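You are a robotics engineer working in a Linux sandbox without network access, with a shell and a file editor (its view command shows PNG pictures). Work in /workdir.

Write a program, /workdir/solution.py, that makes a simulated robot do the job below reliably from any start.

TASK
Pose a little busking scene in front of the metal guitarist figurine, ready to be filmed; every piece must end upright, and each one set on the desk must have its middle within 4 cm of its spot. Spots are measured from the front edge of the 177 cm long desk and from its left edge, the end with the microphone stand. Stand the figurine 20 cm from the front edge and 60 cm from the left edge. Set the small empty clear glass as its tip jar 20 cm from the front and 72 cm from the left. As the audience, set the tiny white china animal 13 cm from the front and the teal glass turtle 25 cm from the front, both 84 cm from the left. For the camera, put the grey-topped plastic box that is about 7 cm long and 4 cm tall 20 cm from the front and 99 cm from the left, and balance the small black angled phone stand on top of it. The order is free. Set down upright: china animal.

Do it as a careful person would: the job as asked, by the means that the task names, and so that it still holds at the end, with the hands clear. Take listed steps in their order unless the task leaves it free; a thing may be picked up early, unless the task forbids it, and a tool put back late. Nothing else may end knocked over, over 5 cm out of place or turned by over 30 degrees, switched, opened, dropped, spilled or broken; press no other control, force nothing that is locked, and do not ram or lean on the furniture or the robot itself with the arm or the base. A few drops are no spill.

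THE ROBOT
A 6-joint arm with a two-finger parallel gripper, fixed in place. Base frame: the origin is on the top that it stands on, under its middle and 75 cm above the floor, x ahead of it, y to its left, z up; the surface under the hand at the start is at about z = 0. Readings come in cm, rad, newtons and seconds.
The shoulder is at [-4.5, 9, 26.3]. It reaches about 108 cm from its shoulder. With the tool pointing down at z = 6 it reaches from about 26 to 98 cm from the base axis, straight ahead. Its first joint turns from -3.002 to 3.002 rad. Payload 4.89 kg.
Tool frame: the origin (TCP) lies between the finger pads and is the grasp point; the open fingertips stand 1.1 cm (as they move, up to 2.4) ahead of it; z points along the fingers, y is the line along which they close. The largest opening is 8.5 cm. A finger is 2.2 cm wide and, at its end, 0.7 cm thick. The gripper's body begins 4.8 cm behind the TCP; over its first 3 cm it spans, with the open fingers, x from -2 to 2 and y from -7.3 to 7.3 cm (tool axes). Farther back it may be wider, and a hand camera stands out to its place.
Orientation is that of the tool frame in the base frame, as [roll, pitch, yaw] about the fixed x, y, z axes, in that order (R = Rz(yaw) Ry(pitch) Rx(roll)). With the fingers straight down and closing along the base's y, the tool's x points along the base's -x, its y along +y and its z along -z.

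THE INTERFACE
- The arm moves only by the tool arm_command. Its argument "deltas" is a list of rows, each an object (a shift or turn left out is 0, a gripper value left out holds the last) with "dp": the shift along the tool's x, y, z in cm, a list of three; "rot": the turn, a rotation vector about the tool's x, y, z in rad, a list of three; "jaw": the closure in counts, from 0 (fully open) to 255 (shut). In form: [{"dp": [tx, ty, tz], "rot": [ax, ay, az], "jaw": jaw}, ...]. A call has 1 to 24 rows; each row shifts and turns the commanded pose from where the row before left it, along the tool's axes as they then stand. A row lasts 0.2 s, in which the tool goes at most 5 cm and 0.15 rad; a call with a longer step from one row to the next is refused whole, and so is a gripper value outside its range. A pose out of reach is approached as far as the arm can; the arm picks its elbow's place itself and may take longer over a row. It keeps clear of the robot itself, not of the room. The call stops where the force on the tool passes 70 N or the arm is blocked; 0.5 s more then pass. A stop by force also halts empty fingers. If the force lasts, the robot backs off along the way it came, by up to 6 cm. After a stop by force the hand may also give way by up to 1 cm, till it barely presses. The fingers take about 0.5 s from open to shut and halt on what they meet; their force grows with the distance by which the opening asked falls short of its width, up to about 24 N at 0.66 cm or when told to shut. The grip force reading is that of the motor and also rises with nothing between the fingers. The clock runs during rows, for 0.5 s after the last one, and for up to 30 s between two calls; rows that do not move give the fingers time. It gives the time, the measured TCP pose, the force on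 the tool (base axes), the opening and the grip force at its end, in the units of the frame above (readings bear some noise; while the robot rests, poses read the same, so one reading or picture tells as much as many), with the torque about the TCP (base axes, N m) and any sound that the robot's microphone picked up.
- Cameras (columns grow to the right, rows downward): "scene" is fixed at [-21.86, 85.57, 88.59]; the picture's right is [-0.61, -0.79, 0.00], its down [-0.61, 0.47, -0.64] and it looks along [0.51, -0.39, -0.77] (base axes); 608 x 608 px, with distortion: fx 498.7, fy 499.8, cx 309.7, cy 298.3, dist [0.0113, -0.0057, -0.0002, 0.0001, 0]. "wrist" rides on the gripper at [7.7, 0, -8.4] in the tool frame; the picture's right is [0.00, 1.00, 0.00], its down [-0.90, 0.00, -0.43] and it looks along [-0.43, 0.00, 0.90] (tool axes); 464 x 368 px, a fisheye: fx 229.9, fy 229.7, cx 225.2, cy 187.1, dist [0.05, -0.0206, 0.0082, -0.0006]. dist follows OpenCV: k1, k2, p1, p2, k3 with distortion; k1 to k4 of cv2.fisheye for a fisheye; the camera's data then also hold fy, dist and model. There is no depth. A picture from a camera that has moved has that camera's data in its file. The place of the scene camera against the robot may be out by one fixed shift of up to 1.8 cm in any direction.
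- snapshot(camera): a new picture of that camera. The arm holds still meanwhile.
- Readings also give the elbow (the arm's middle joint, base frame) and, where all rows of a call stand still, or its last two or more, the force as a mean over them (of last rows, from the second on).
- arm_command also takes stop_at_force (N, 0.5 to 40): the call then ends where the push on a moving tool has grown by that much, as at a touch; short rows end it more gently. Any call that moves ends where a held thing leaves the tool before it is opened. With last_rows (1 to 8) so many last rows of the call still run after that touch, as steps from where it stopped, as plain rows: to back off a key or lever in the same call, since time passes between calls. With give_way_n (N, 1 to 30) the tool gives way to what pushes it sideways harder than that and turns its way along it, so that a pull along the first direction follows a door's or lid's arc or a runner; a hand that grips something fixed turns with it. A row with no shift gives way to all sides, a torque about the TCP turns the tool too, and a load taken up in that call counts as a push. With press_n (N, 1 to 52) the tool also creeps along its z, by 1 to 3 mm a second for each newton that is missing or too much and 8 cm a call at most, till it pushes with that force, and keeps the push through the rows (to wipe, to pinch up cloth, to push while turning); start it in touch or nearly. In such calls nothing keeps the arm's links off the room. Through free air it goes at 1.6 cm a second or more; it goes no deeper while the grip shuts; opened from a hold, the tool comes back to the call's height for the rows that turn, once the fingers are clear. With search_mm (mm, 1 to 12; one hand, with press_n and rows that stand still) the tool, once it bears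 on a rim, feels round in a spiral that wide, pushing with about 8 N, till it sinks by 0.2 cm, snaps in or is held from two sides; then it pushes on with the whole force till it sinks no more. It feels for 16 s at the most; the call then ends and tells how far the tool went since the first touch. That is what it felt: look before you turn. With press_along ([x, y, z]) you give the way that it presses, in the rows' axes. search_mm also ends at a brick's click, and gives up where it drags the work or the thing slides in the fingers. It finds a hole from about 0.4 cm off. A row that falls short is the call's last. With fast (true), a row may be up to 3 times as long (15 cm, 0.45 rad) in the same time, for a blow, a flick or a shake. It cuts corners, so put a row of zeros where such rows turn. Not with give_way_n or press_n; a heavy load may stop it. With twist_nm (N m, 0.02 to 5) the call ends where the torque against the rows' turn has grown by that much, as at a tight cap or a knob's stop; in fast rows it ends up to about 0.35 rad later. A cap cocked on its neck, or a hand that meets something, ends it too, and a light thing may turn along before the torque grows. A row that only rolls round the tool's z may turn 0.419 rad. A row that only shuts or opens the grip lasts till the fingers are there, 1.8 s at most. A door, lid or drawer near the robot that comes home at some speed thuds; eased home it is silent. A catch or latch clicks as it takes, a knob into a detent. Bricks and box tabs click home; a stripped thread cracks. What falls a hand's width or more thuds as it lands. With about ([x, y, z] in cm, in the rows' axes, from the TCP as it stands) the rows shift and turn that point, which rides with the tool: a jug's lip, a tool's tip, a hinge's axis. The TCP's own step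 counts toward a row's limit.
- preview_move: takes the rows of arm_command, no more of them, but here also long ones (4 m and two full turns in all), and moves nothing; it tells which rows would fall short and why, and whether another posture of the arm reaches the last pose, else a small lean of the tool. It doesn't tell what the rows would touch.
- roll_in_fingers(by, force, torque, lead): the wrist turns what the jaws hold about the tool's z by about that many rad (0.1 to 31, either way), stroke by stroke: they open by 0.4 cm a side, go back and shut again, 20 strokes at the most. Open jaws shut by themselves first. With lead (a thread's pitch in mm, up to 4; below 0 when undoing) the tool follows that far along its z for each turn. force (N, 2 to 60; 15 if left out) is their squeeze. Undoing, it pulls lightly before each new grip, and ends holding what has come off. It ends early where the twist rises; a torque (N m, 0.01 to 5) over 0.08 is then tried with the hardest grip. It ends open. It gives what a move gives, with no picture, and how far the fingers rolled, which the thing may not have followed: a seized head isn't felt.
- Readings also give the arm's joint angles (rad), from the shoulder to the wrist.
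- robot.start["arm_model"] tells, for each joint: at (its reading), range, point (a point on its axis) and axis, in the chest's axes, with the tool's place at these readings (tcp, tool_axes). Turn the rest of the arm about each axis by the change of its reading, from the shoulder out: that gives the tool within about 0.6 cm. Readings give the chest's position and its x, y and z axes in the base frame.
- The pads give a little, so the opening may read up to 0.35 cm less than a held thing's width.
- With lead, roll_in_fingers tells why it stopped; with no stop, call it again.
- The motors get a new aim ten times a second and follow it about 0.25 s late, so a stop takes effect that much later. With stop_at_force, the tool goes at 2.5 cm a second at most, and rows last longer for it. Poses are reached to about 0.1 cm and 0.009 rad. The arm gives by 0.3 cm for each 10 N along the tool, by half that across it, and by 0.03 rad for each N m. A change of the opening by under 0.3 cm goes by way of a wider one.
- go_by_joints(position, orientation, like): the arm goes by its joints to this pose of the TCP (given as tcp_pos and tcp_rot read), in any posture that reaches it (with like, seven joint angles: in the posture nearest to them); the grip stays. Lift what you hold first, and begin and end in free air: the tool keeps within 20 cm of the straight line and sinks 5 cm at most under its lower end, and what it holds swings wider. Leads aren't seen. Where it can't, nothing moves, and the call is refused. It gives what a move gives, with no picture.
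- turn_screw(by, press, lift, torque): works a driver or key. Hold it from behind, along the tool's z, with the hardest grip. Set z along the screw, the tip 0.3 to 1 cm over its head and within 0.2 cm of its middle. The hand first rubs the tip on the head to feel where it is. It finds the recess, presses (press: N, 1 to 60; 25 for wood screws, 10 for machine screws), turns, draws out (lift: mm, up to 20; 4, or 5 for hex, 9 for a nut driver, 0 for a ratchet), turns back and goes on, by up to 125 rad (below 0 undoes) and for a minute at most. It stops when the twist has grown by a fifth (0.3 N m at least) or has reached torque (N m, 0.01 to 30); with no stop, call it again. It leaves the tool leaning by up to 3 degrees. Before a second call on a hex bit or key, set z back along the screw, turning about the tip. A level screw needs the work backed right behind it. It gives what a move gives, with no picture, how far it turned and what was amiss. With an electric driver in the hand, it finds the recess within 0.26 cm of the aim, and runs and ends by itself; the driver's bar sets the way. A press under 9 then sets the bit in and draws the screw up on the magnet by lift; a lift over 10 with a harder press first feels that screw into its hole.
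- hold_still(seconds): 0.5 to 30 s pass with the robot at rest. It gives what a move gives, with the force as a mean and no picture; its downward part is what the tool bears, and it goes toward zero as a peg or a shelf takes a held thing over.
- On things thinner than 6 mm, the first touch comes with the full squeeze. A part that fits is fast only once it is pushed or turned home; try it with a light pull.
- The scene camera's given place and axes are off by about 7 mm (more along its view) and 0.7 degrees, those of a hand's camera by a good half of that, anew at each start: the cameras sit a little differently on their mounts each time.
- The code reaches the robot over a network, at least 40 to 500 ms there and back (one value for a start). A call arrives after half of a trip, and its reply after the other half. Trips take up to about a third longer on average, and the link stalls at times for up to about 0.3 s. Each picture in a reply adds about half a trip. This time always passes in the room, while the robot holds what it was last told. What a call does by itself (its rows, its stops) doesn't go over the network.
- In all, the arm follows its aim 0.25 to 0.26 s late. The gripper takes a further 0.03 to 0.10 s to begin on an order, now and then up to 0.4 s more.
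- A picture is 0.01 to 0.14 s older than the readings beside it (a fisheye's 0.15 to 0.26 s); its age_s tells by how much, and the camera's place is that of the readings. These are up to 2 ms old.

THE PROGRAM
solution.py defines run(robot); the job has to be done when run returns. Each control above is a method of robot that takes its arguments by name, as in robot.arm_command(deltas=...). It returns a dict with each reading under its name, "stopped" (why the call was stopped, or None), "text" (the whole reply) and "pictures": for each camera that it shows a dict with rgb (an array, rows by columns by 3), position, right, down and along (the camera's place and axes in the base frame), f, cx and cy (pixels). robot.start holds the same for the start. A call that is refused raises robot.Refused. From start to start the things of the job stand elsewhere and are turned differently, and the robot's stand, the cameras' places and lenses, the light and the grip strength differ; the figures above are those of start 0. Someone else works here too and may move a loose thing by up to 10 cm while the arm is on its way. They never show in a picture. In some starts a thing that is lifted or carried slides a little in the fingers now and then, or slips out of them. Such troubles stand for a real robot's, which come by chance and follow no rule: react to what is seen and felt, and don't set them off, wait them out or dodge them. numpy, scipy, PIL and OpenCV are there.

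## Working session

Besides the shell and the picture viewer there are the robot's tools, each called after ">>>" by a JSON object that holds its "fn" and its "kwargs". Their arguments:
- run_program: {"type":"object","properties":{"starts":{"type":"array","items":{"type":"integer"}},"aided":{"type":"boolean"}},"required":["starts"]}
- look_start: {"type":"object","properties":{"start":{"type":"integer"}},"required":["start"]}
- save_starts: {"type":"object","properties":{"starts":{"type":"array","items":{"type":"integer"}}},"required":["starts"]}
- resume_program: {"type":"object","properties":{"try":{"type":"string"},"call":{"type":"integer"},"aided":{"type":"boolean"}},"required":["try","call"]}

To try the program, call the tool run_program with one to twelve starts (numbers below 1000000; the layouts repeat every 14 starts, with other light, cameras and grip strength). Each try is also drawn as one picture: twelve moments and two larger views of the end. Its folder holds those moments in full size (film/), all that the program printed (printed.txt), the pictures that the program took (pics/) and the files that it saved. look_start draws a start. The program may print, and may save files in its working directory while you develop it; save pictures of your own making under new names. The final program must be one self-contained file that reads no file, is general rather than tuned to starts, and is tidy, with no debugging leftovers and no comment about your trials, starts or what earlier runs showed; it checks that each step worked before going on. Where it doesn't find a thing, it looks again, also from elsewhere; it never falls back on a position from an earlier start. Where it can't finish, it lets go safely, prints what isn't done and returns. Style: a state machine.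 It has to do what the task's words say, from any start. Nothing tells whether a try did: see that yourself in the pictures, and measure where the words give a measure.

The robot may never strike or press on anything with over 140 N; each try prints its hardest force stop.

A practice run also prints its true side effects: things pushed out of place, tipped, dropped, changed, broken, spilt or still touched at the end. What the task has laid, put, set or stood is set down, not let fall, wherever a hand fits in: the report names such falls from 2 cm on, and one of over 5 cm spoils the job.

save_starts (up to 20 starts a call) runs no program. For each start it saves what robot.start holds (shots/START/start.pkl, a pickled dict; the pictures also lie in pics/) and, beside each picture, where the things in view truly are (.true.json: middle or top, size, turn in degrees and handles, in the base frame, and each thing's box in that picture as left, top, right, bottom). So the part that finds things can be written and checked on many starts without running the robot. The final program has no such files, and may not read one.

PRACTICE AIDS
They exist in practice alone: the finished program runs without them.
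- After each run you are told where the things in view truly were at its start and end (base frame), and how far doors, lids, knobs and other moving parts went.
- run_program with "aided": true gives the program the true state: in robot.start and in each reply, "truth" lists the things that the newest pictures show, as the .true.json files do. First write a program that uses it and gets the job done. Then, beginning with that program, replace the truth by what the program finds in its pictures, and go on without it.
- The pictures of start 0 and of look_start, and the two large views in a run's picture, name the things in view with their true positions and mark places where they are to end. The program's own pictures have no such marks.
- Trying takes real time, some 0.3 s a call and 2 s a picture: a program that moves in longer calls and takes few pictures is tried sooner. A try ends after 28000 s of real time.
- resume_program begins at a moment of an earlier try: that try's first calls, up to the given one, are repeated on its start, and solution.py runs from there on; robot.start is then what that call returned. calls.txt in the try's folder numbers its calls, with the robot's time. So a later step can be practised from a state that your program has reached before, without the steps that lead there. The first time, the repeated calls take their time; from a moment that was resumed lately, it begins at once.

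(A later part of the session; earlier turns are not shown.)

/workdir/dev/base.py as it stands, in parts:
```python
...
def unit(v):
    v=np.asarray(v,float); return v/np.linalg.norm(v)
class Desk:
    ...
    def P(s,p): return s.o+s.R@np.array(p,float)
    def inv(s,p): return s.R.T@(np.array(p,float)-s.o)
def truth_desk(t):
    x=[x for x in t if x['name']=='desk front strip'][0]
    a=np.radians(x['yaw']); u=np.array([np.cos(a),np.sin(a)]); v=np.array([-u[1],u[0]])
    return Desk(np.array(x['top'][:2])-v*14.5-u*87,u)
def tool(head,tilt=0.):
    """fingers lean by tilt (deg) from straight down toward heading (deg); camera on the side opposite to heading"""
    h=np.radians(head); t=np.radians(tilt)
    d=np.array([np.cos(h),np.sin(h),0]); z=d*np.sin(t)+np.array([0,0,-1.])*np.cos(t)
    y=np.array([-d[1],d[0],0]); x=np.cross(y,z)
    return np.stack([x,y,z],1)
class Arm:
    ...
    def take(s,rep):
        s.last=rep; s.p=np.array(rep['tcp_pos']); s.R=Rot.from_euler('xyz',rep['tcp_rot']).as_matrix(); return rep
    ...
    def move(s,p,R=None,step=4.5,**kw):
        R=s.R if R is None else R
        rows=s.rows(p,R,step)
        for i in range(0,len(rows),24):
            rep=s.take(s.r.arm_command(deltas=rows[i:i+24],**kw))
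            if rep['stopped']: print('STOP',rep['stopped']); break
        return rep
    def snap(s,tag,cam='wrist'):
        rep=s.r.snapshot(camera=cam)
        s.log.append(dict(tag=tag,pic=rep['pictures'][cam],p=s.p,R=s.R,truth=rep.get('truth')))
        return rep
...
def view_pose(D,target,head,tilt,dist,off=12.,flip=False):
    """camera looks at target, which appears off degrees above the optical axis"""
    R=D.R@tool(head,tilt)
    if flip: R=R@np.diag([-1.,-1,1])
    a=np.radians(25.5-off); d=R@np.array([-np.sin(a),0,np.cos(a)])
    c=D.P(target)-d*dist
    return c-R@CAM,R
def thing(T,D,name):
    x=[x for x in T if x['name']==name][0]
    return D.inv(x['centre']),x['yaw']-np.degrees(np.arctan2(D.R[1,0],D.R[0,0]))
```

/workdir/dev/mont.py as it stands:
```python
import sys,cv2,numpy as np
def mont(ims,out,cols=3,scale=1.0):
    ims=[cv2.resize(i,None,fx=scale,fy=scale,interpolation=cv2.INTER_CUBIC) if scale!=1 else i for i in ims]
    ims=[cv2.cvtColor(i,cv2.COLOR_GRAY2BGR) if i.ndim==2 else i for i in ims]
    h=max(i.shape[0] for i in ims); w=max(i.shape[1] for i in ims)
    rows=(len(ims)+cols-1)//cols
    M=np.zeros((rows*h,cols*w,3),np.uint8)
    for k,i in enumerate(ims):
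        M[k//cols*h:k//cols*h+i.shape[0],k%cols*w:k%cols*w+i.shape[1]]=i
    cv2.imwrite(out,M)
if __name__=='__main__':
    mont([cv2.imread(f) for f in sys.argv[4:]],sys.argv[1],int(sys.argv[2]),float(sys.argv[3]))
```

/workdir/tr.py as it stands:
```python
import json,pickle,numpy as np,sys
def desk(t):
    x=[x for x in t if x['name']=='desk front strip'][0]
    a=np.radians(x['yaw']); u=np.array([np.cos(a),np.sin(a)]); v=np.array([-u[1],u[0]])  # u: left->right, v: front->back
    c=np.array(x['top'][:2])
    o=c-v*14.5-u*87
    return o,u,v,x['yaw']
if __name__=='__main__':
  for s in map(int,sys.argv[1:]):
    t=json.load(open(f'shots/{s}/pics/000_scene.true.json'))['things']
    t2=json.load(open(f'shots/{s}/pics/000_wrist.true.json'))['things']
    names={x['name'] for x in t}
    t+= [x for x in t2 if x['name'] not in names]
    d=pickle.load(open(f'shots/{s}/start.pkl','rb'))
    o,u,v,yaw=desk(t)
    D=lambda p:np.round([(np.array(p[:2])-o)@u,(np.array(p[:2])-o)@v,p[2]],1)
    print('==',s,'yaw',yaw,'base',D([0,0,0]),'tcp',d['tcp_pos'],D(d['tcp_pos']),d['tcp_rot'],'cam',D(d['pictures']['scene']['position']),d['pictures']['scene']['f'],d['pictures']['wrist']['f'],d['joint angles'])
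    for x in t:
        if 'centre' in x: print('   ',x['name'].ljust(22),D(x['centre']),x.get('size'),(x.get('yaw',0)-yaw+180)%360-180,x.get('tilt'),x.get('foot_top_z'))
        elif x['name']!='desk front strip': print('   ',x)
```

View /workdir/pics/a.png

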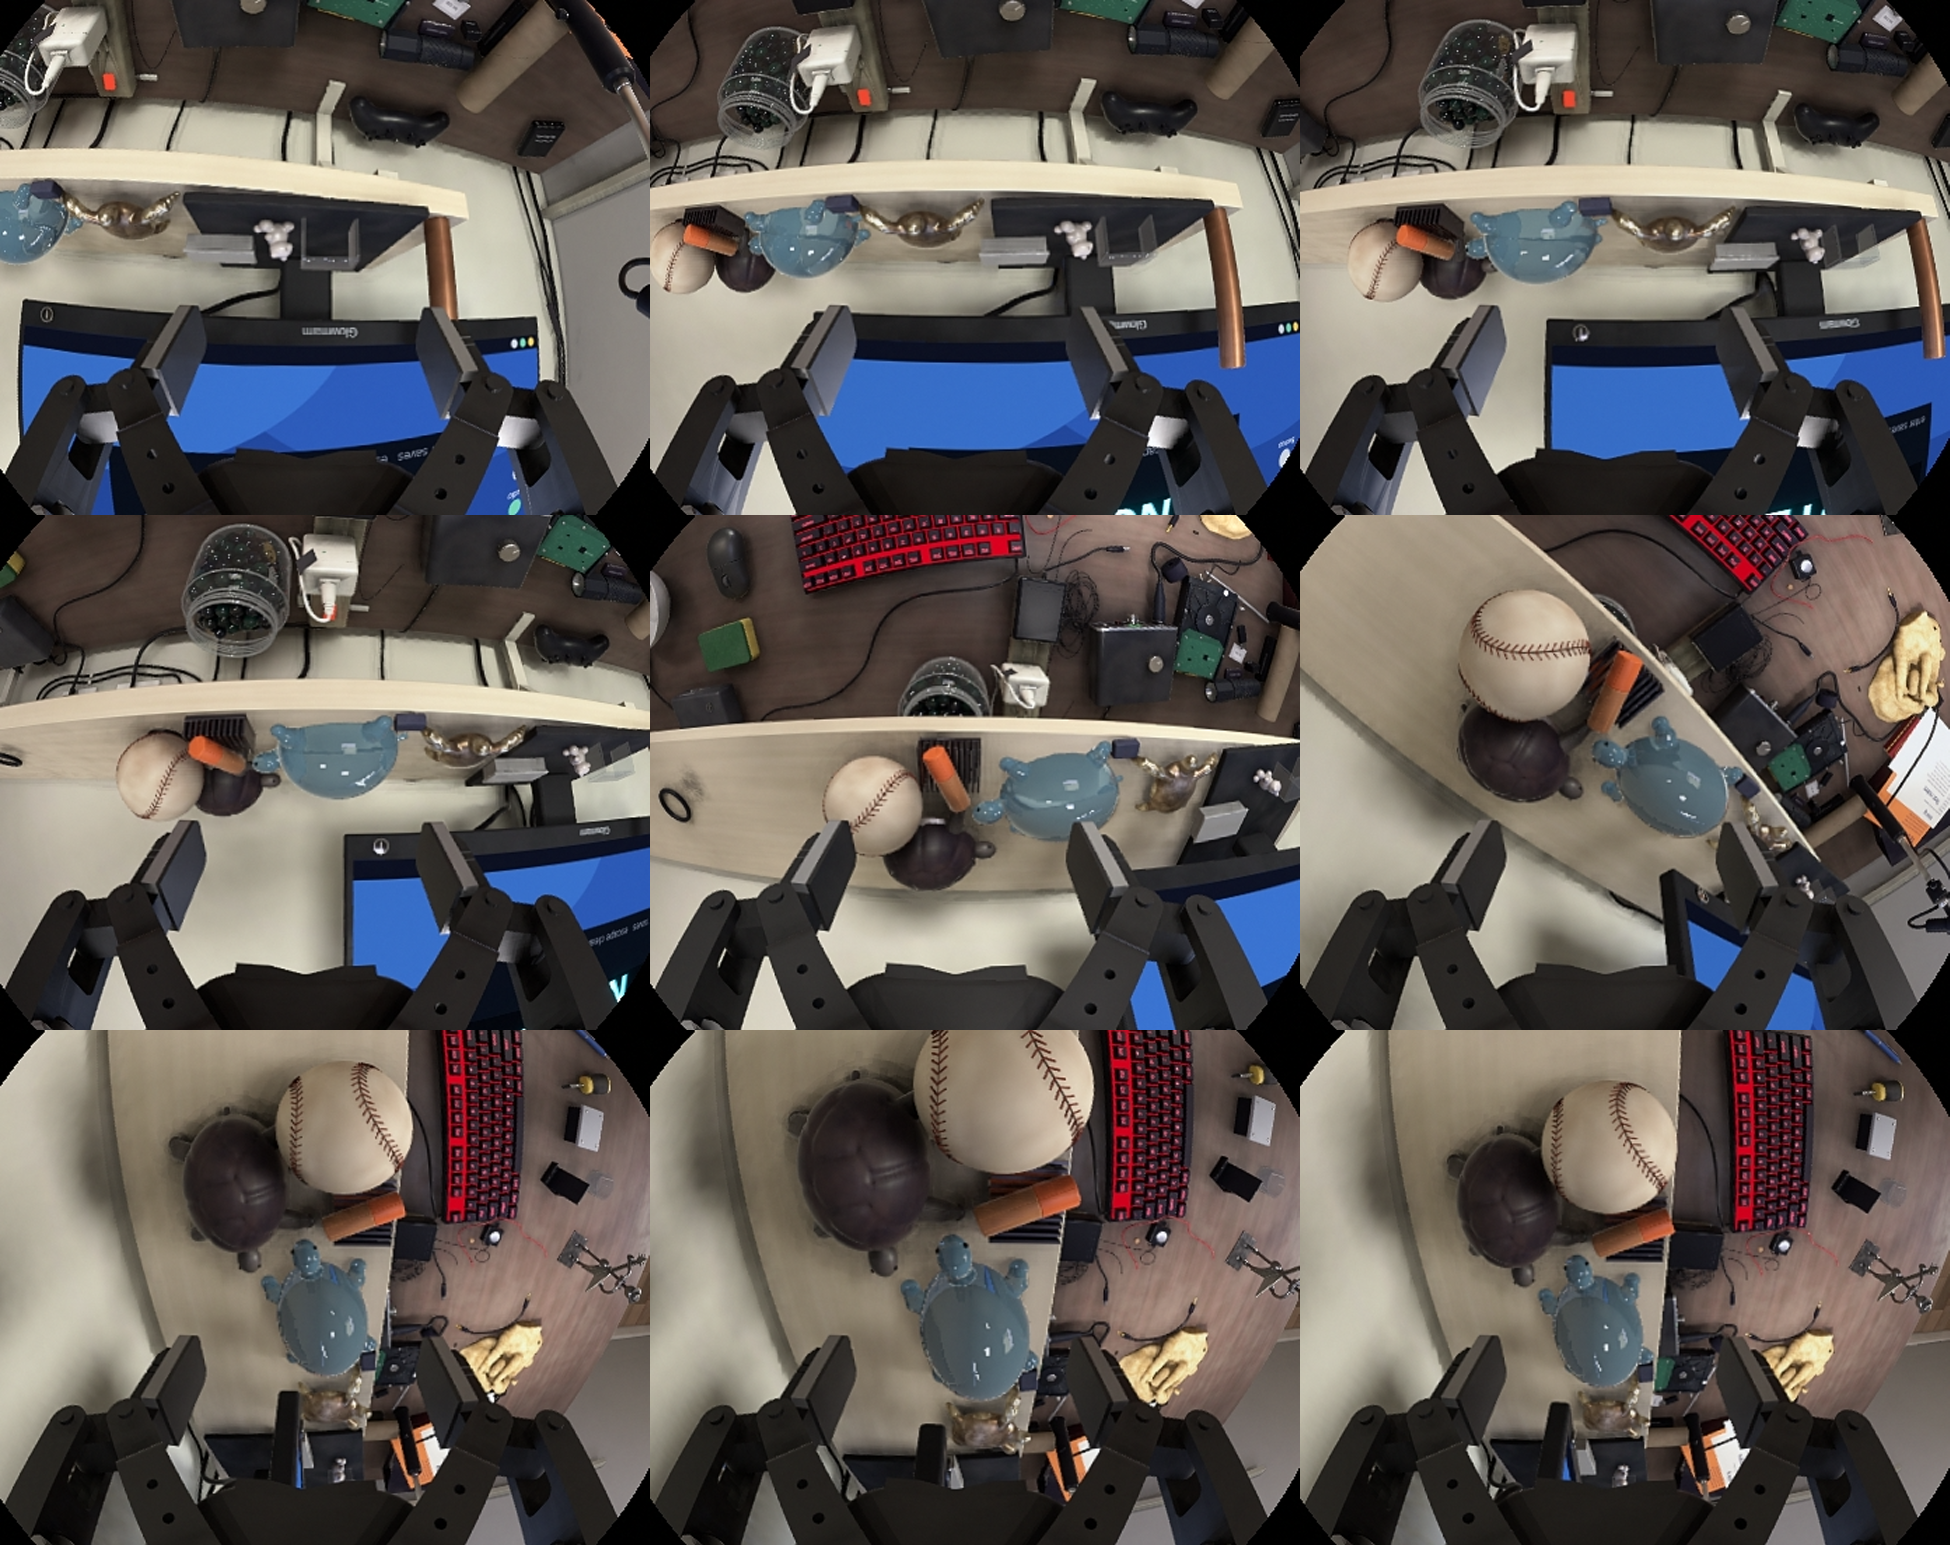

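View /workdir/pics/b.png

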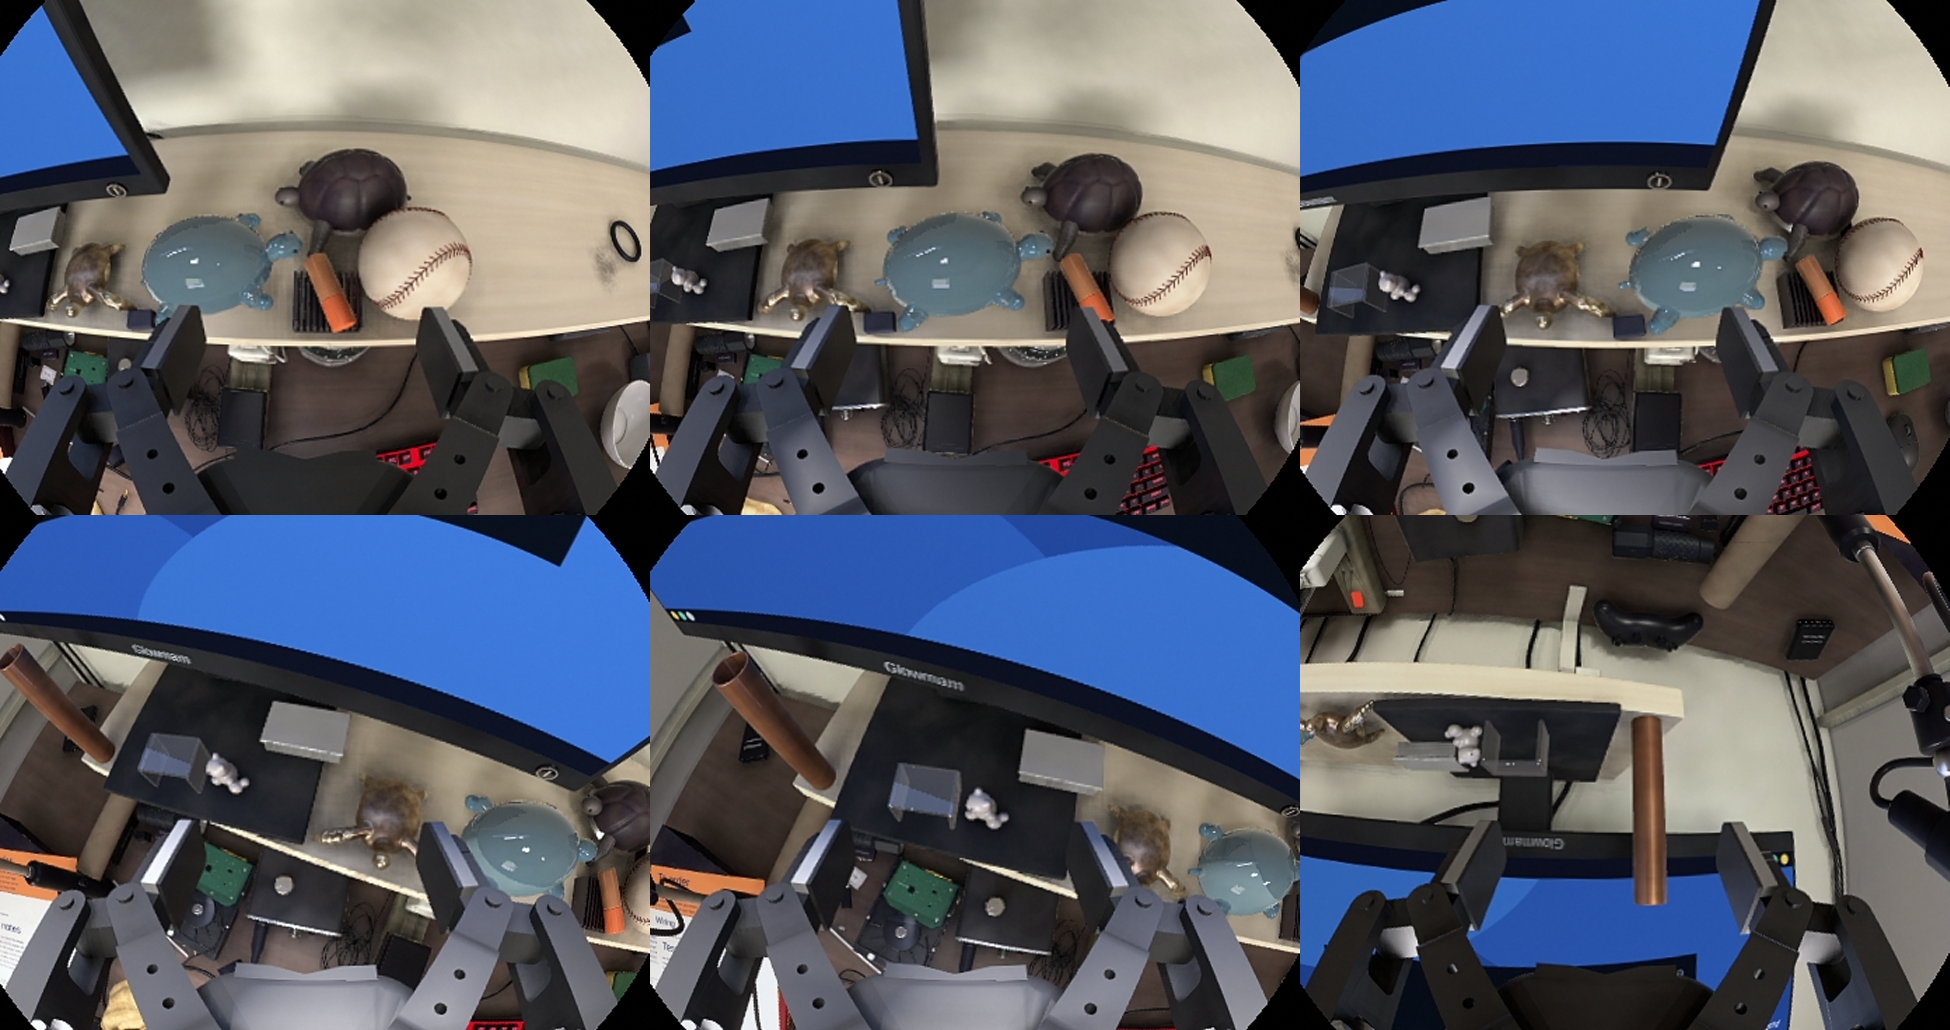

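```bash
cd /workdir; cat > dev/cam.py <<'E'
import numpy as np, cv2, pickle, sys
sys.path.insert(0,'/workdir/dev')
from base import *
from mont import mont
class View:
    def __init__(s,pic,D=None):
        s.rgb=np.asarray(pic['rgb']); s.bgr=s.rgb[...,::-1].copy()
        s.c=np.array(pic['position'],float); s.R=np.array([pic['right'],pic['down'],pic['along']],float)
        if D is not None: s.c=D.inv(s.c); s.R=s.R@D.R
        s.fx,s.fy,s.cx,s.cy=pic['f'],pic['fy'],pic['cx'],pic['cy']; s.k=np.array(pic['dist']); s.fish=pic['model']=='fisheye'
    def project(s,P):
        q=(np.asarray(P,float)-s.c)@s.R.T; x,y,z=q[...,0],q[...,1],q[...,2]
        r=np.hypot(x,y)+1e-9; k=s.k
        if s.fish:
            t=np.arctan2(r,z); t2=t*t; g=t*(1+t2*(k[0]+t2*(k[1]+t2*(k[2]+t2*k[3]))))/r
        else:
            t2=(r/z)**2; g=(1+t2*(k[0]+t2*(k[1]+t2*k[4])))/z
        return np.stack([s.cx+s.fx*x*g,s.cy+s.fy*y*g],-1)
    def ray(s,uv):
        uv=np.asarray(uv,float); x=(uv[...,0]-s.cx)/s.fx; y=(uv[...,1]-s.cy)/s.fy
        d=np.hypot(x,y)+1e-9; t=d.copy(); k=s.k
        for _ in range(8):
            t2=t*t; t=d/(1+t2*(k[0]+t2*(k[1]+t2*(k[2]+t2*k[3]))))
        q=np.stack([x/d*np.sin(t),y/d*np.sin(t),np.cos(t)],-1)
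        return q@s.R
    def hit(s,uv,z):
        r=s.ray(uv); return s.c+r*((z-s.c[2])/r[...,2])[...,None]
    def sample(s,P,img=None):
        uv=s.project(P).astype(np.float32)
        return cv2.remap(s.bgr if img is None else img,uv[...,0],uv[...,1],cv2.INTER_CUBIC)
def plane(c,e1,e2,w,h,res):
    a=(np.arange(int(w/res))+.5)*res-w/2; b=h/2-(np.arange(int(h/res))+.5)*res
    return np.array(c,float)+a[None,:,None]*np.array(e1,float)+b[:,None,None]*np.array(e2,float)
def gridded(v,c,e1,e2,w,h,res,step=1):
    im=v.sample(plane(c,e1,e2,w,h,res)); o=im.copy()
    a0=np.dot(c,e1); b0=np.dot(c,e2)
    for a in np.arange(np.ceil((a0-w/2)/step)*step,a0+w/2,step):
        x=int((a-a0+w/2)/res); cv2.line(o,(x,0),(x,im.shape[0]),(0,255,255),1); 
        if round(a/step)%2==0: cv2.putText(im,'%g'%a,(x+1,10),0,.35,(0,255,0),1)
    for b in np.arange(np.ceil((b0-h/2)/step)*step,b0+h/2,step):
        y=int((b0+h/2-b)/res); cv2.line(o,(0,y),(im.shape[1],y),(0,255,255),1)
        if round(b/step)%2==0: cv2.putText(im,'%g'%b,(0,y-1),0,.35,(0,255,0),1)
    return cv2.addWeighted(im,.8,o,.2,0)
def load(run,start):
    import json
    T=json.load(open(f'/workdir/shots/{start%14}/pics/000_scene.true.json'))['things']
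    D=truth_desk(T); L=pickle.load(open(f'/workdir/runs/{run}/log.pkl','rb'))
    return D,L,[View(l['pic'],D) for l in L]
E
cat > dev/t1.py <<'E'
from cam import *
D,L,V=load('004_start0',0)
seen={}
for l in L:
    for x in l['truth']:
        if 'centre' in x: seen[x['name']]=x
for n,x in seen.items(): print(n,np.round(D.inv(x['centre']),1),x.get('size'),x.get('yaw',0)+90,x.get('foot_top_z'))
X,Y,Z=np.eye(3)
ims=[gridded(V[i],[83,76,z],X,Y,20,16,.032) for i,z in ((20,26),(21,26),(19,26))]
ims+=[gridded(V[i],[83,75.5,29],X,Z,20,16,.032) for i in (10,11,12)]
ims+=[gridded(V[i],[80,76,32.3],X,Y,20,16,.032) for i in (20,21,17)]
mont(ims,'/workdir/pics/a.png',3)
E
cd dev; python3 t1.py
```

```text
guitarist figurine [79.8 26.6  8.9] [10.4, 6.9, 17.7] -44.0 [0.0, 17.7]
small glass [92.4 27.3  1.8] [4.8, 4.7, 3.6] 20.0 [0.0, 3.6]
small china animal [60.  73.  26.7] [2.8, 1.7, 2.7] 0.0 [25.3, 28.1]
project box [101.   34.    2.1] [6.6, 4.8, 4.1] 0.0 [0.0, 4.1]
phone stand [91.5 36.7  3.3] [4.6, 4.0, 6.6] 62.0 [0.0, 6.6]
teal glass turtle [83.2 75.4 26.8] [12.3, 7.7, 5.2] 12.0 [24.2, 29.4]
baseball [96.6 74.3 27.9] [7.3, 7.3, 7.3] 60.0 [22.0, 33.8]
orange lip balm [91.1 72.8 26.6] [5.1, 1.6, 1.6] 112.0 [25.9, 27.4]
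finned heat sink [91.  72.6 25. ] [4.6, 4.0, 1.6] 0.0 [24.2, 25.9]
dark wooden turtle [92.2 80.7 27.2] [10.2, 8.8, 6.0] 186.0 [24.2, 30.2]
monitor power button [78.5 76.8 33.1] None 90 None
grey eraser [77.1 71.  24.7] [2.2, 1.4, 0.9] 6.0 [24.2, 25.1]
rubber ring [124.   78.5  24.5] [5.2, 5.2, 0.6] 0.0 [24.2, 24.8]
brass turtle [71.4 73.9 25.7] [9.5, 7.1, 2.9] 4.0 [24.2, 27.1]
charger cable plug [82.7 72.4 11.3] [1.5, 1.2, 4.4] -3.0 [9.1, 13.5]
black power adapter [81.2 63.1  3.9] [5.9, 7.8, 4.7] -3.0 [1.6, 6.3]
ball rest [96.6 74.3 24.4] [3.3, 3.3, 0.3] 0.0 [24.2, 24.5]
plastic case lid [63.8 78.2 26.7] [6.0, 3.6, 0.5] 8.0 [26.4, 26.9]
small plastic case [63.8 78.2 26. ] [5.6, 3.4, 1.2] 8.0 [25.4, 26.6]
acrylic riser [56.  72.2 26.9] [4.0, 3.0, 3.1] 12.0 [25.4, 28.5]
copper pipe [46.8 71.5 30.7] [2.2, 2.2, 13.0] 0.0 [24.2, 37.2]
microphone [38.2 52.2 37.6] None 90 None
head thumb screw [39.2 56.2 28. ] None 90 None
microphone pole [37.  55.9 20.2] None 90 None
microphone lead [33.5 55.  22.1] None 90 None
```

View /workdir/pics/a.png

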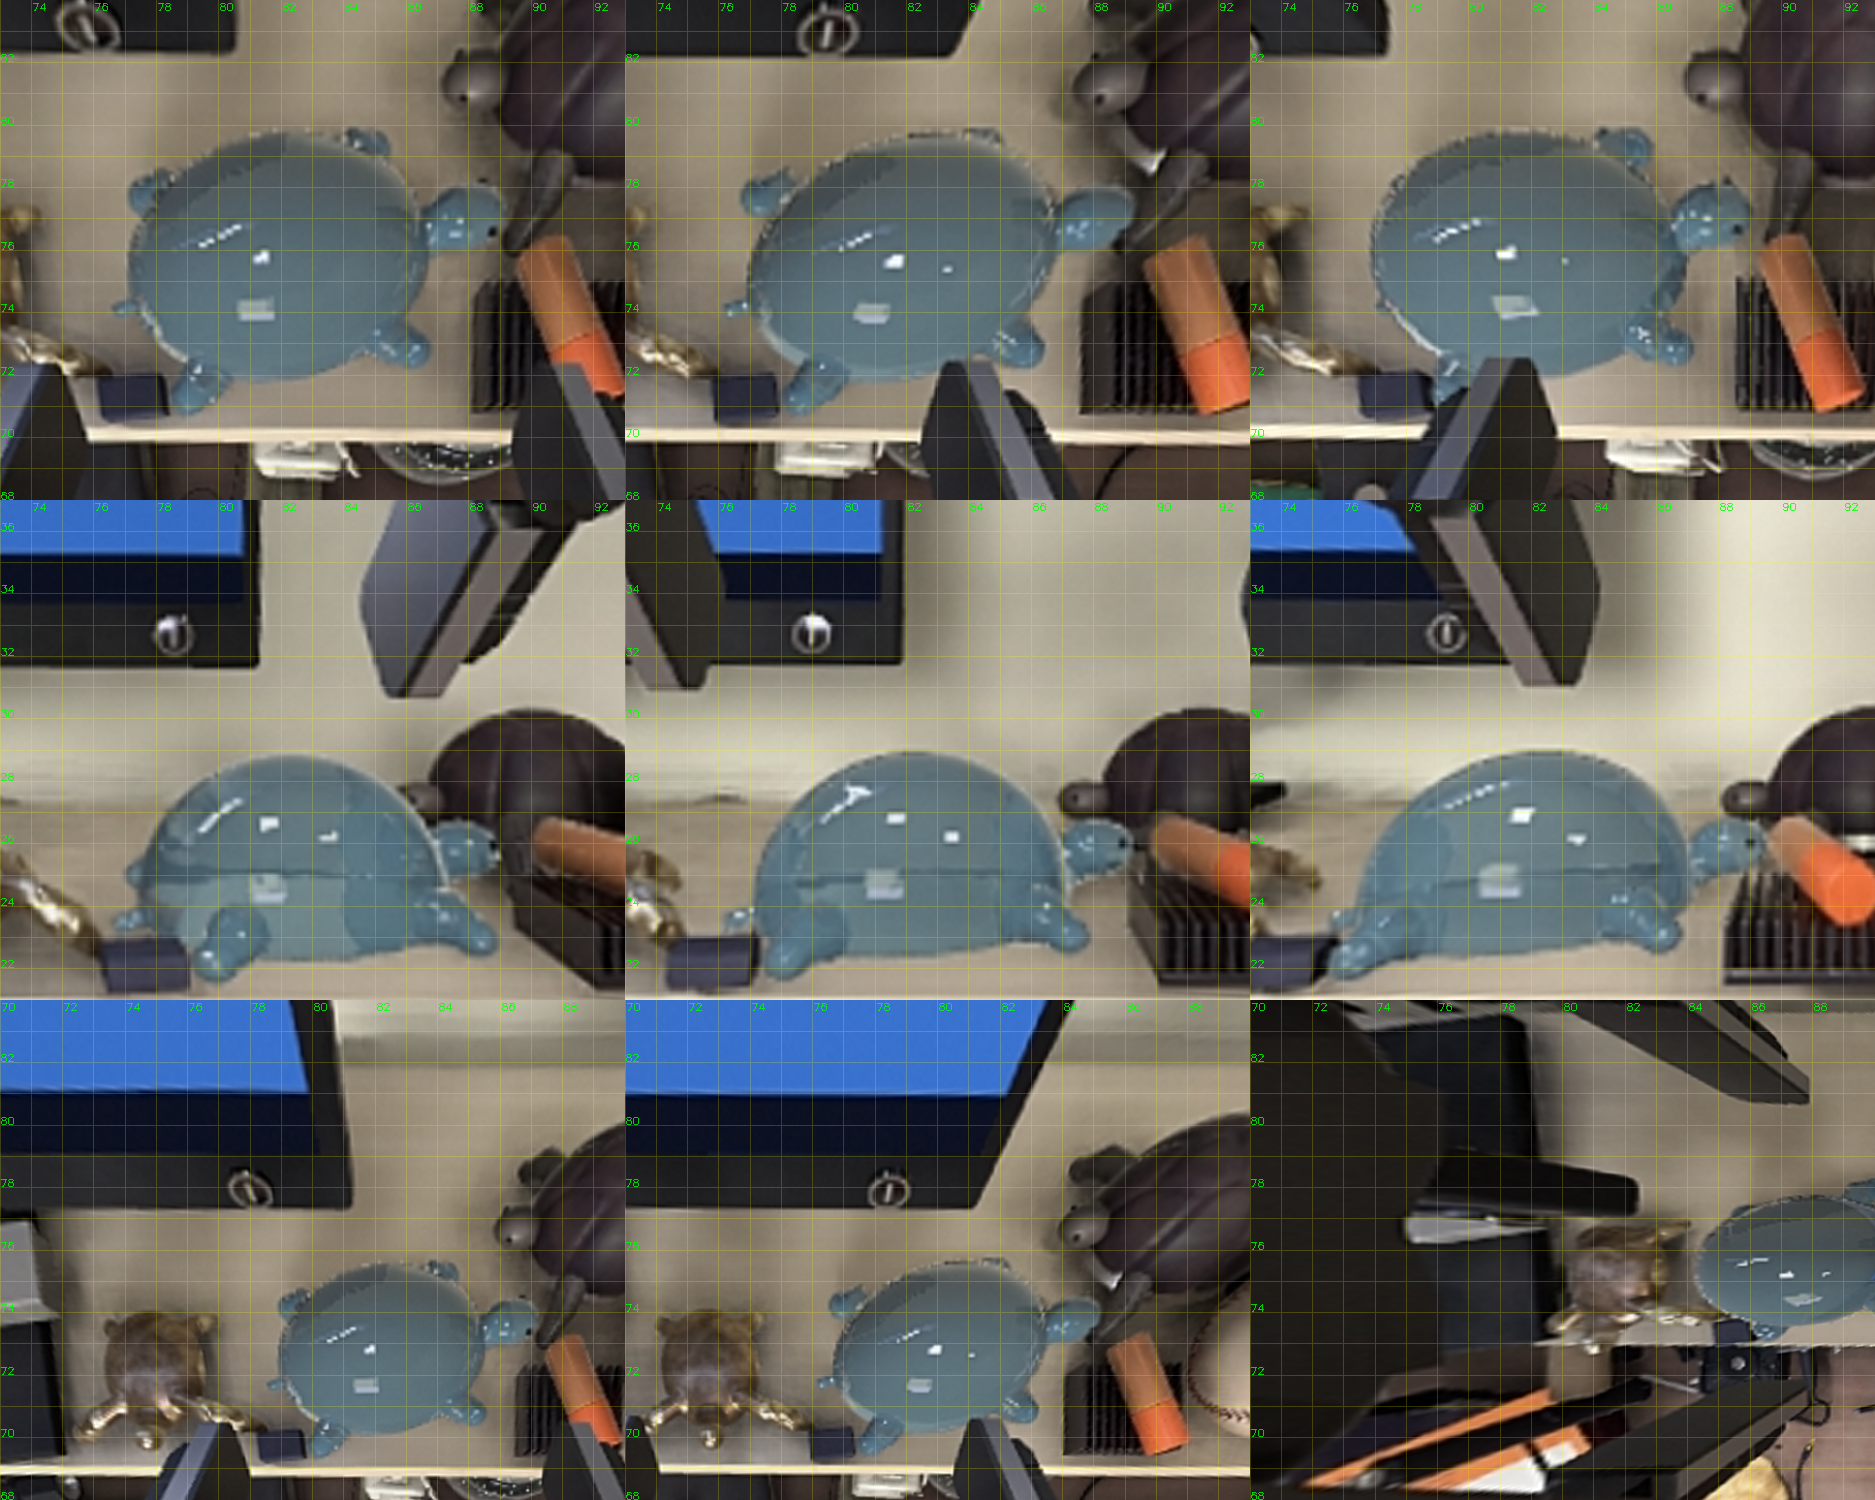

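```bash
cd /workdir; cat > dev/ex3.py <<'E'
def run(robot):
    A=Arm(robot); T=robot.start['truth']
    D=truth_desk(T)
    def go(p,R,tag,cam='wrist'):
        A.move(p,R); e=np.linalg.norm(A.p-p)
        print(tag,np.round(D.inv(A.p),1),'err %.1f'%e); A.snap(tag,cam)
    s=robot.start['pictures']['scene']; c=s['position']; al=s['along']; dn=s['down']; ri=s['right']
    mid=c+al*50
    R1=np.stack([ri,np.cross(dn,ri),dn],1)
    z=dn; x=-ri; R1=np.stack([x,np.cross(z,x),z],1)
    x=-al; R2=np.stack([x,np.cross(z,x),z],1)
    A.move(mid+dn*10,A.R)
    go(mid+dn*10,R2,'g','scene')
    for j in (100,180,255,0):
        A.take(robot.arm_command(deltas=[{'jaw':j}])); print(j,A.last['opening'],A.last['gripper_force']); A.snap('j%d'%j,'scene'); A.snap('jw%d'%j)
    go(mid+dn*10,R1,'g','scene')
    A.move(D.P([80,15,45]),D.R@tool(90))
    for name,heads,dist,z0 in (('guitarist figurine',(46,90,136,180,226,270),24,10),('phone stand',(332,287,242,197,152),14,3),('small glass',(90,135),14,2)):
        c,yaw=thing(T,D,name); c[2]=z0
        for h in heads:
            p,R=view_pose(D,c,h,25 if z0>5 else 15,dist,off=15)
            if z0>5: p,R=view_pose(D,c,h,50,dist,off=15)
            q=A.p.copy(); q[2]=30; A.move(q); q=p.copy(); q[2]=30; A.move(q,R)
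            go(p,R,name)
    q=A.p.copy(); q[2]=30; A.move(q)
    pickle.dump(A.log,open('log.pkl','wb'))
E
cat dev/base.py dev/ex3.py > solution.py
```

```text
(no output)
```

>>> {"fn": "run_program", "kwargs": {"starts": [0], "aided": true}}

```text
start 0: the program ran to its end; ended at 96 s after 71 calls; force stops 0; side effects: none; picture: runs/005_start0/film.png
truly, at the start (base frame, cm): guitarist figurine middle [12.6, 57.2, 8.9], turned -134.0 degrees; desk front strip top [0.5, 50.0, 0.0], turned -90.0 degrees; small glass middle [13.3, 44.6, 1.8], turned -70.0 degrees; small china animal middle [59.0, 77.0, 26.7], turned -90.0 degrees; project box middle [20.0, 36.0, 2.1], turned -90.0 degrees; phone stand middle [22.7, 45.5, 3.3], turned -28.0 degrees; teal glass turtle middle [61.4, 53.8, 26.8], turned -78.0 degrees; orange lip balm middle [58.8, 45.9, 26.6], turned 22.0 degrees; baseball middle [60.3, 40.4, 27.9], turned -30.0 degrees
truly, at the end (base frame, cm): guitarist figurine middle [12.6, 57.2, 8.9], turned -134.0 degrees; desk front strip top [0.5, 50.0, 0.0], turned -90.0 degrees; small glass middle [13.3, 44.6, 1.8], turned -70.0 degrees; small china animal middle [59.0, 77.0, 26.7], turned -90.0 degrees; project box middle [20.0, 36.0, 2.1], turned -90.0 degrees; phone stand middle [22.7, 45.5, 3.3], turned -28.0 degrees; teal glass turtle middle [61.4, 53.8, 26.8], turned -78.0 degrees; system key middle [31.7, 49.1, 2.5], slid to -0.0 (shut 0.0, open 0.4); left alt key middle [32.0, 46.8, 2.5], slid to -0.0 (shut 0.0, open 0.4); left control key middle [31.5, 51.5, 2.5], slid to -0.0 (shut 0.0, open 0.4); left shift key middle [33.5, 50.8, 2.6], slid to -0.0 (shut 0.0, open 0.4); z key middle [33.8, 47.7,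 2.5], slid to -0.0 (shut 0.0, open 0.4); x key middle [34.1, 45.8, 2.5], slid to -0.0 (shut 0.0, open 0.4); space key middle [32.9, 39.7, 2.5], slid to -0.0 (shut 0.0, open 0.4); c key middle [34.3, 44.0, 2.5], slid to -0.0 (shut 0.0, open 0.4); v key middle [34.5, 42.1, 2.5], slid to -0.0 (shut 0.0, open 0.4)
truly, parts that move: mute button slides from 0 (shut) to 3 (open) mm: -0 at the start, -0 to -0 on the way, -0 at the end; tab key slides from 0 (shut) to 4 (open) mm: -0 at the start, -0 to -0 on the way, -0 at the end; left control key slides from 0 (shut) to 4 (open) mm: -0 at the start, -0 to -0 on the way, -0 at the end; system key slides from 0 (shut) to 4 (open) mm: -0 at the start, -0 to -0 on the way, -0 at the end; left shift key slides from 0 (shut) to 4 (open) mm: -0 at the start, -0 to -0 on the way, -0 at the end; caps lock key slides from 0 (shut) to 4 (open) mm: -0 at the start, -0 to -0 on the way, -0 at the end; left alt key slides from 0 (shut) to 4 (open) mm: -0 at the start, -0 to -0 on the way, -0 at the end; space key slides from 0 (shut) to 4 (open) mm: -0 at the start, -0 to -0 on the way, -0 at the end
g [66.4 11.5 43.9] err 0.0
100 5.2 0.1
180 2.53 0.1
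255 0.0 18.1
0 8.53 0.1
g [66.5 11.8 43.9] err 0.3
guitarist figurine [73.3 19.8 22.2] err 0.2
guitarist figurine [79.8 17.1 22.4] err 0.0
guitarist figurine [86.7 20.  22.3] err 0.1
guitarist figurine [89.4 26.6 22.3] err 0.1
guitarist figurine [86.5 33.5 22.1] err 0.2
guitarist figurine [79.7 36.1 22.2] err 0.1
phone stand [91.1 35.1 27.9] err 18.7
phone stand [92.5 33.2  9.6] err 0.2
phone stand [89.8 33.5  9.5] err 0.0
phone stand [88.1 35.7  9.5] err 0.1
phone stand [88.3 38.4  9.5] err 0.1
small glass [92.5 30.8  8.5] err 0.1
small glass [90.  29.9  8.5] err 0.1
```

```bash
cd /workdir/dev; cat > t2.py <<'E'
from cam import *
D,L,V=load('005_start0',0)
print([l['tag'] for l in L])
def toolview(i):
    v=View(L[i]['pic']); v.c=L[i]['R'].T@(v.c-L[i]['p']); v.R=v.R@L[i]['R']; return v
X,Y,Z=np.eye(3)
ims=[gridded(toolview(i),[0,0,-11],Y,-Z,22,32,.05) for i in (0,1,5)]+[gridded(toolview(9),[1.5,0,-11],X,-Z,22,32,.05)]
mont([cv2.convertScaleAbs(i,alpha=1.5) for i in ims],'/workdir/pics/a.png',4)
ims=[]
for i in range(10,16):
    v=V[i]; c=np.array([79.8,26.6,9]); d=c-v.c; d[2]=0; d=unit(d); e=np.cross(d,Z)
    v.c=v.c-[79.8,26.6,0]
    ims.append(gridded(v,[0,0,9],e,Z,14,22,.045))
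mont(ims,'/workdir/pics/b.png',6)
ims=[]
for i in range(17,23):
    v=V[i]; c=np.array([91.5,36.7,3.3] if i<21 else [92.4,27.3,2]); d=c-v.c; d=unit(d); e=unit(np.cross(d,Z))
    v.c=v.c-c
    ims.append(gridded(v,[0,0,0],e,np.cross(e,d),10,10,.032))
mont([(255*(i/255.)**.6).astype(np.uint8) for i in ims],'/workdir/pics/c.png',6)
a=[cv2.imread(f'/workdir/pics/{k}.png') for k in 'abc']
w=max(i.shape[1] for i in a)
cv2.imwrite('/workdir/pics/a.png',np.vstack([np.pad(i,((0,0),(0,w-i.shape[1]),(0,0))) for i in a]))
E
python3 t2.py
```

```text
['g', 'j100', 'jw100', 'j180', 'jw180', 'j255', 'jw255', 'j0', 'jw0', 'g', 'guitarist figurine', 'guitarist figurine', 'guitarist figurine', 'guitarist figurine', 'guitarist figurine', 'guitarist figurine', 'phone stand', 'phone stand', 'phone stand', 'phone stand', 'phone stand', 'small glass', 'small glass']
```

View /workdir/pics/a.png

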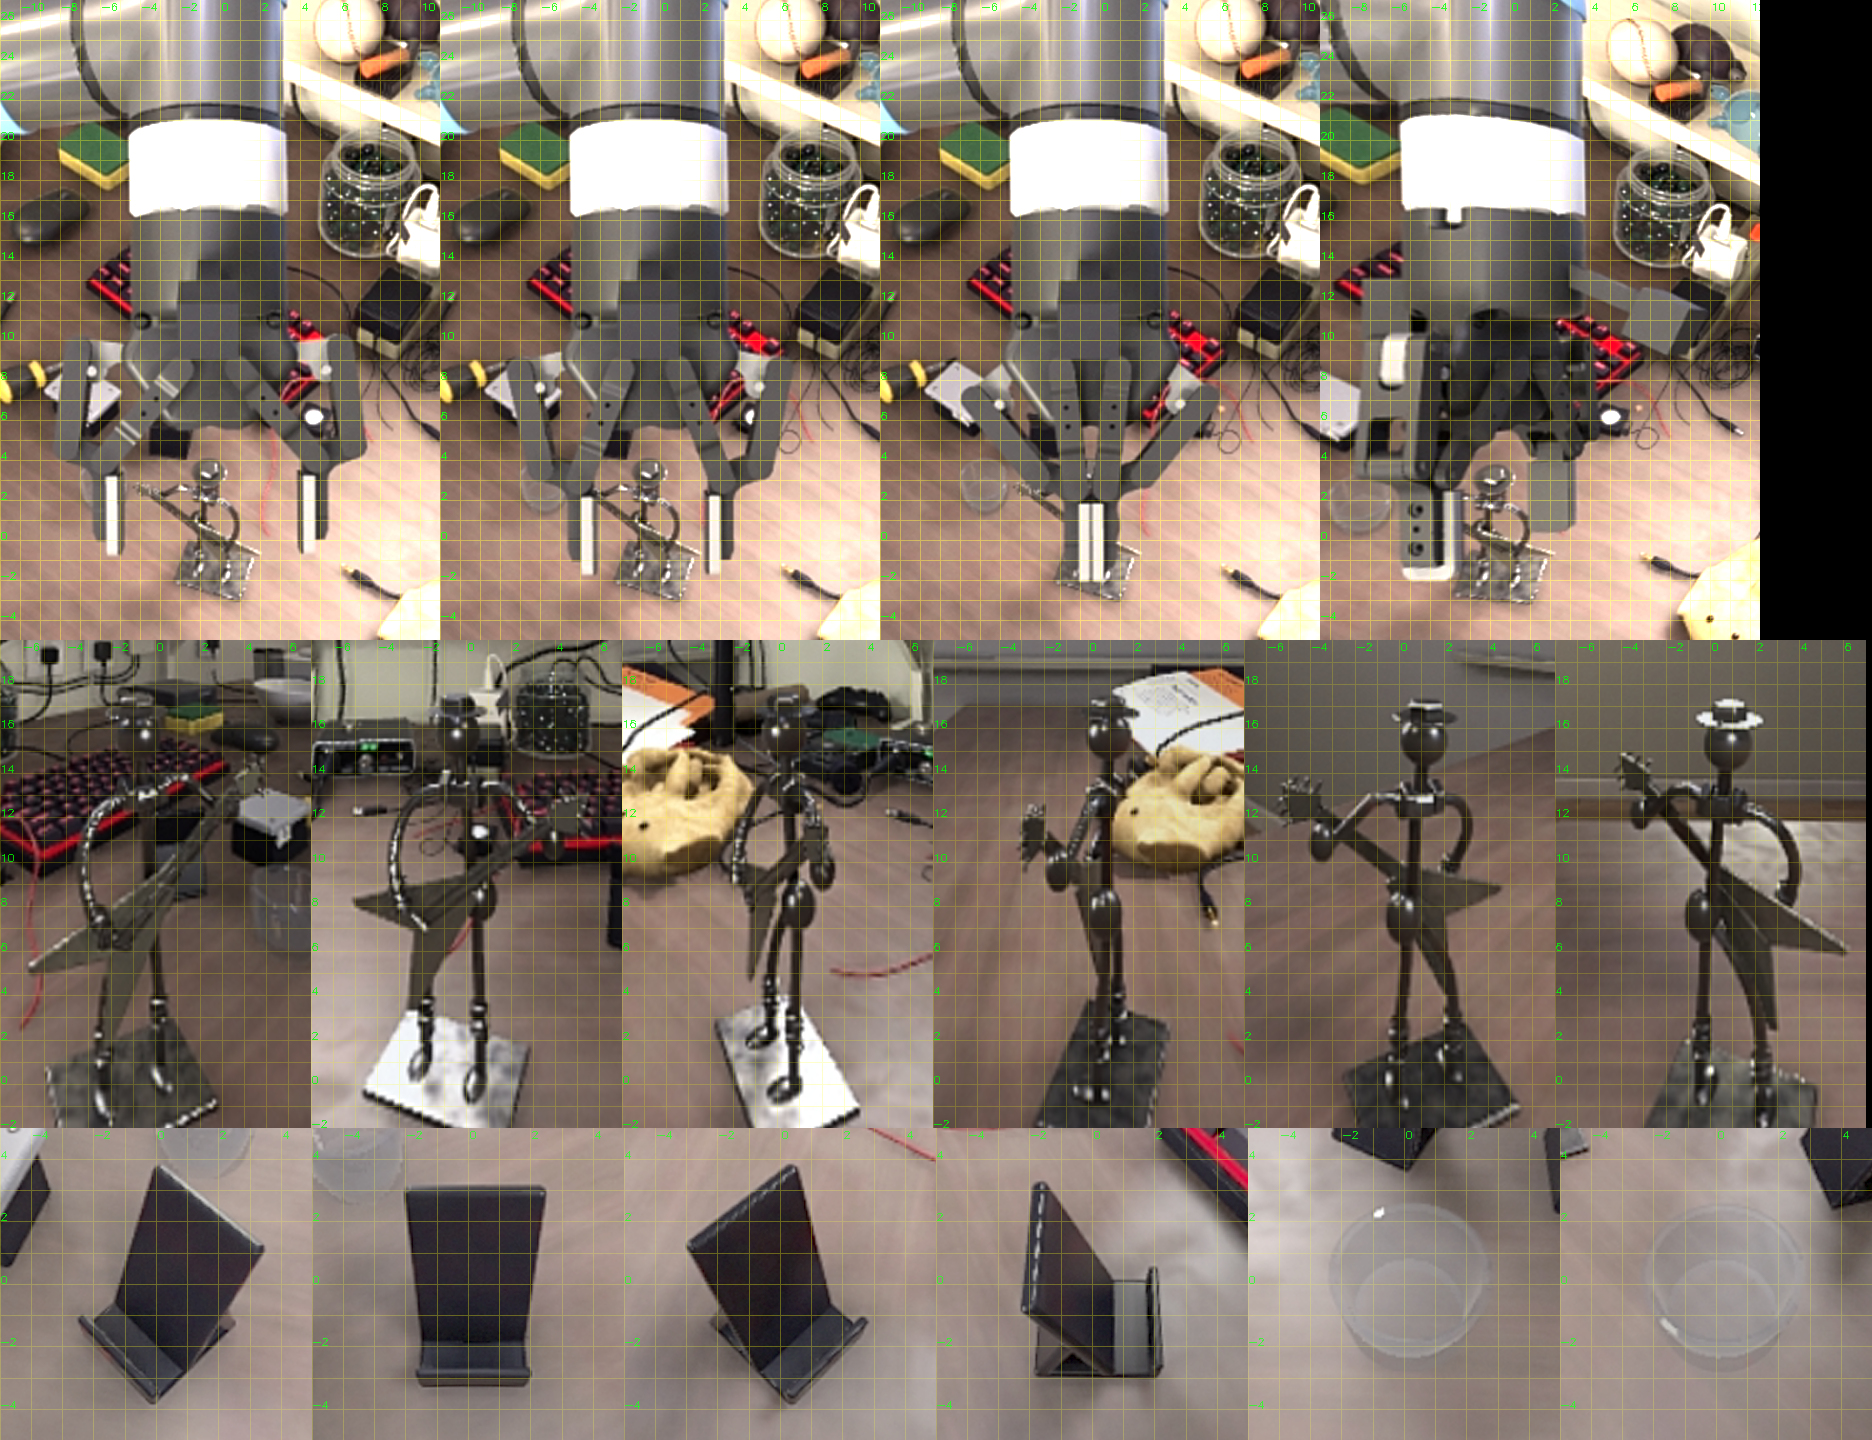

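```bash
cd /workdir/dev; cat > t3.py <<'E'
from cam import *
X,Y,Z=np.eye(3)
ims=[]
for s,ax in ((6,X),(2,X),(10,X),(3,Y)):
    d=pickle.load(open(f'../shots/{s}/start.pkl','rb'))
    R=Rot.from_euler('xyz',d['tcp_rot']).as_matrix(); v=View(d['pictures']['scene'])
    v.c=R.T@(v.c-d['tcp_pos']); v.R=v.R@R; print(v.c)
    ims.append(gridded(v,[1.5,0,-9],ax,-Z,22,24,.05))
mont([cv2.convertScaleAbs(i,alpha=1.4) for i in ims],'/workdir/pics/a.png',4)
E
python3 t3.py
```

```text
[ -5.93634808  56.79679364 -22.36634311]
[ 31.29518589  92.51793732 -47.5423171 ]
[  2.46117483  65.52445904 -31.87331149]
[-48.40831223 -36.62560577 -41.50508413]
```

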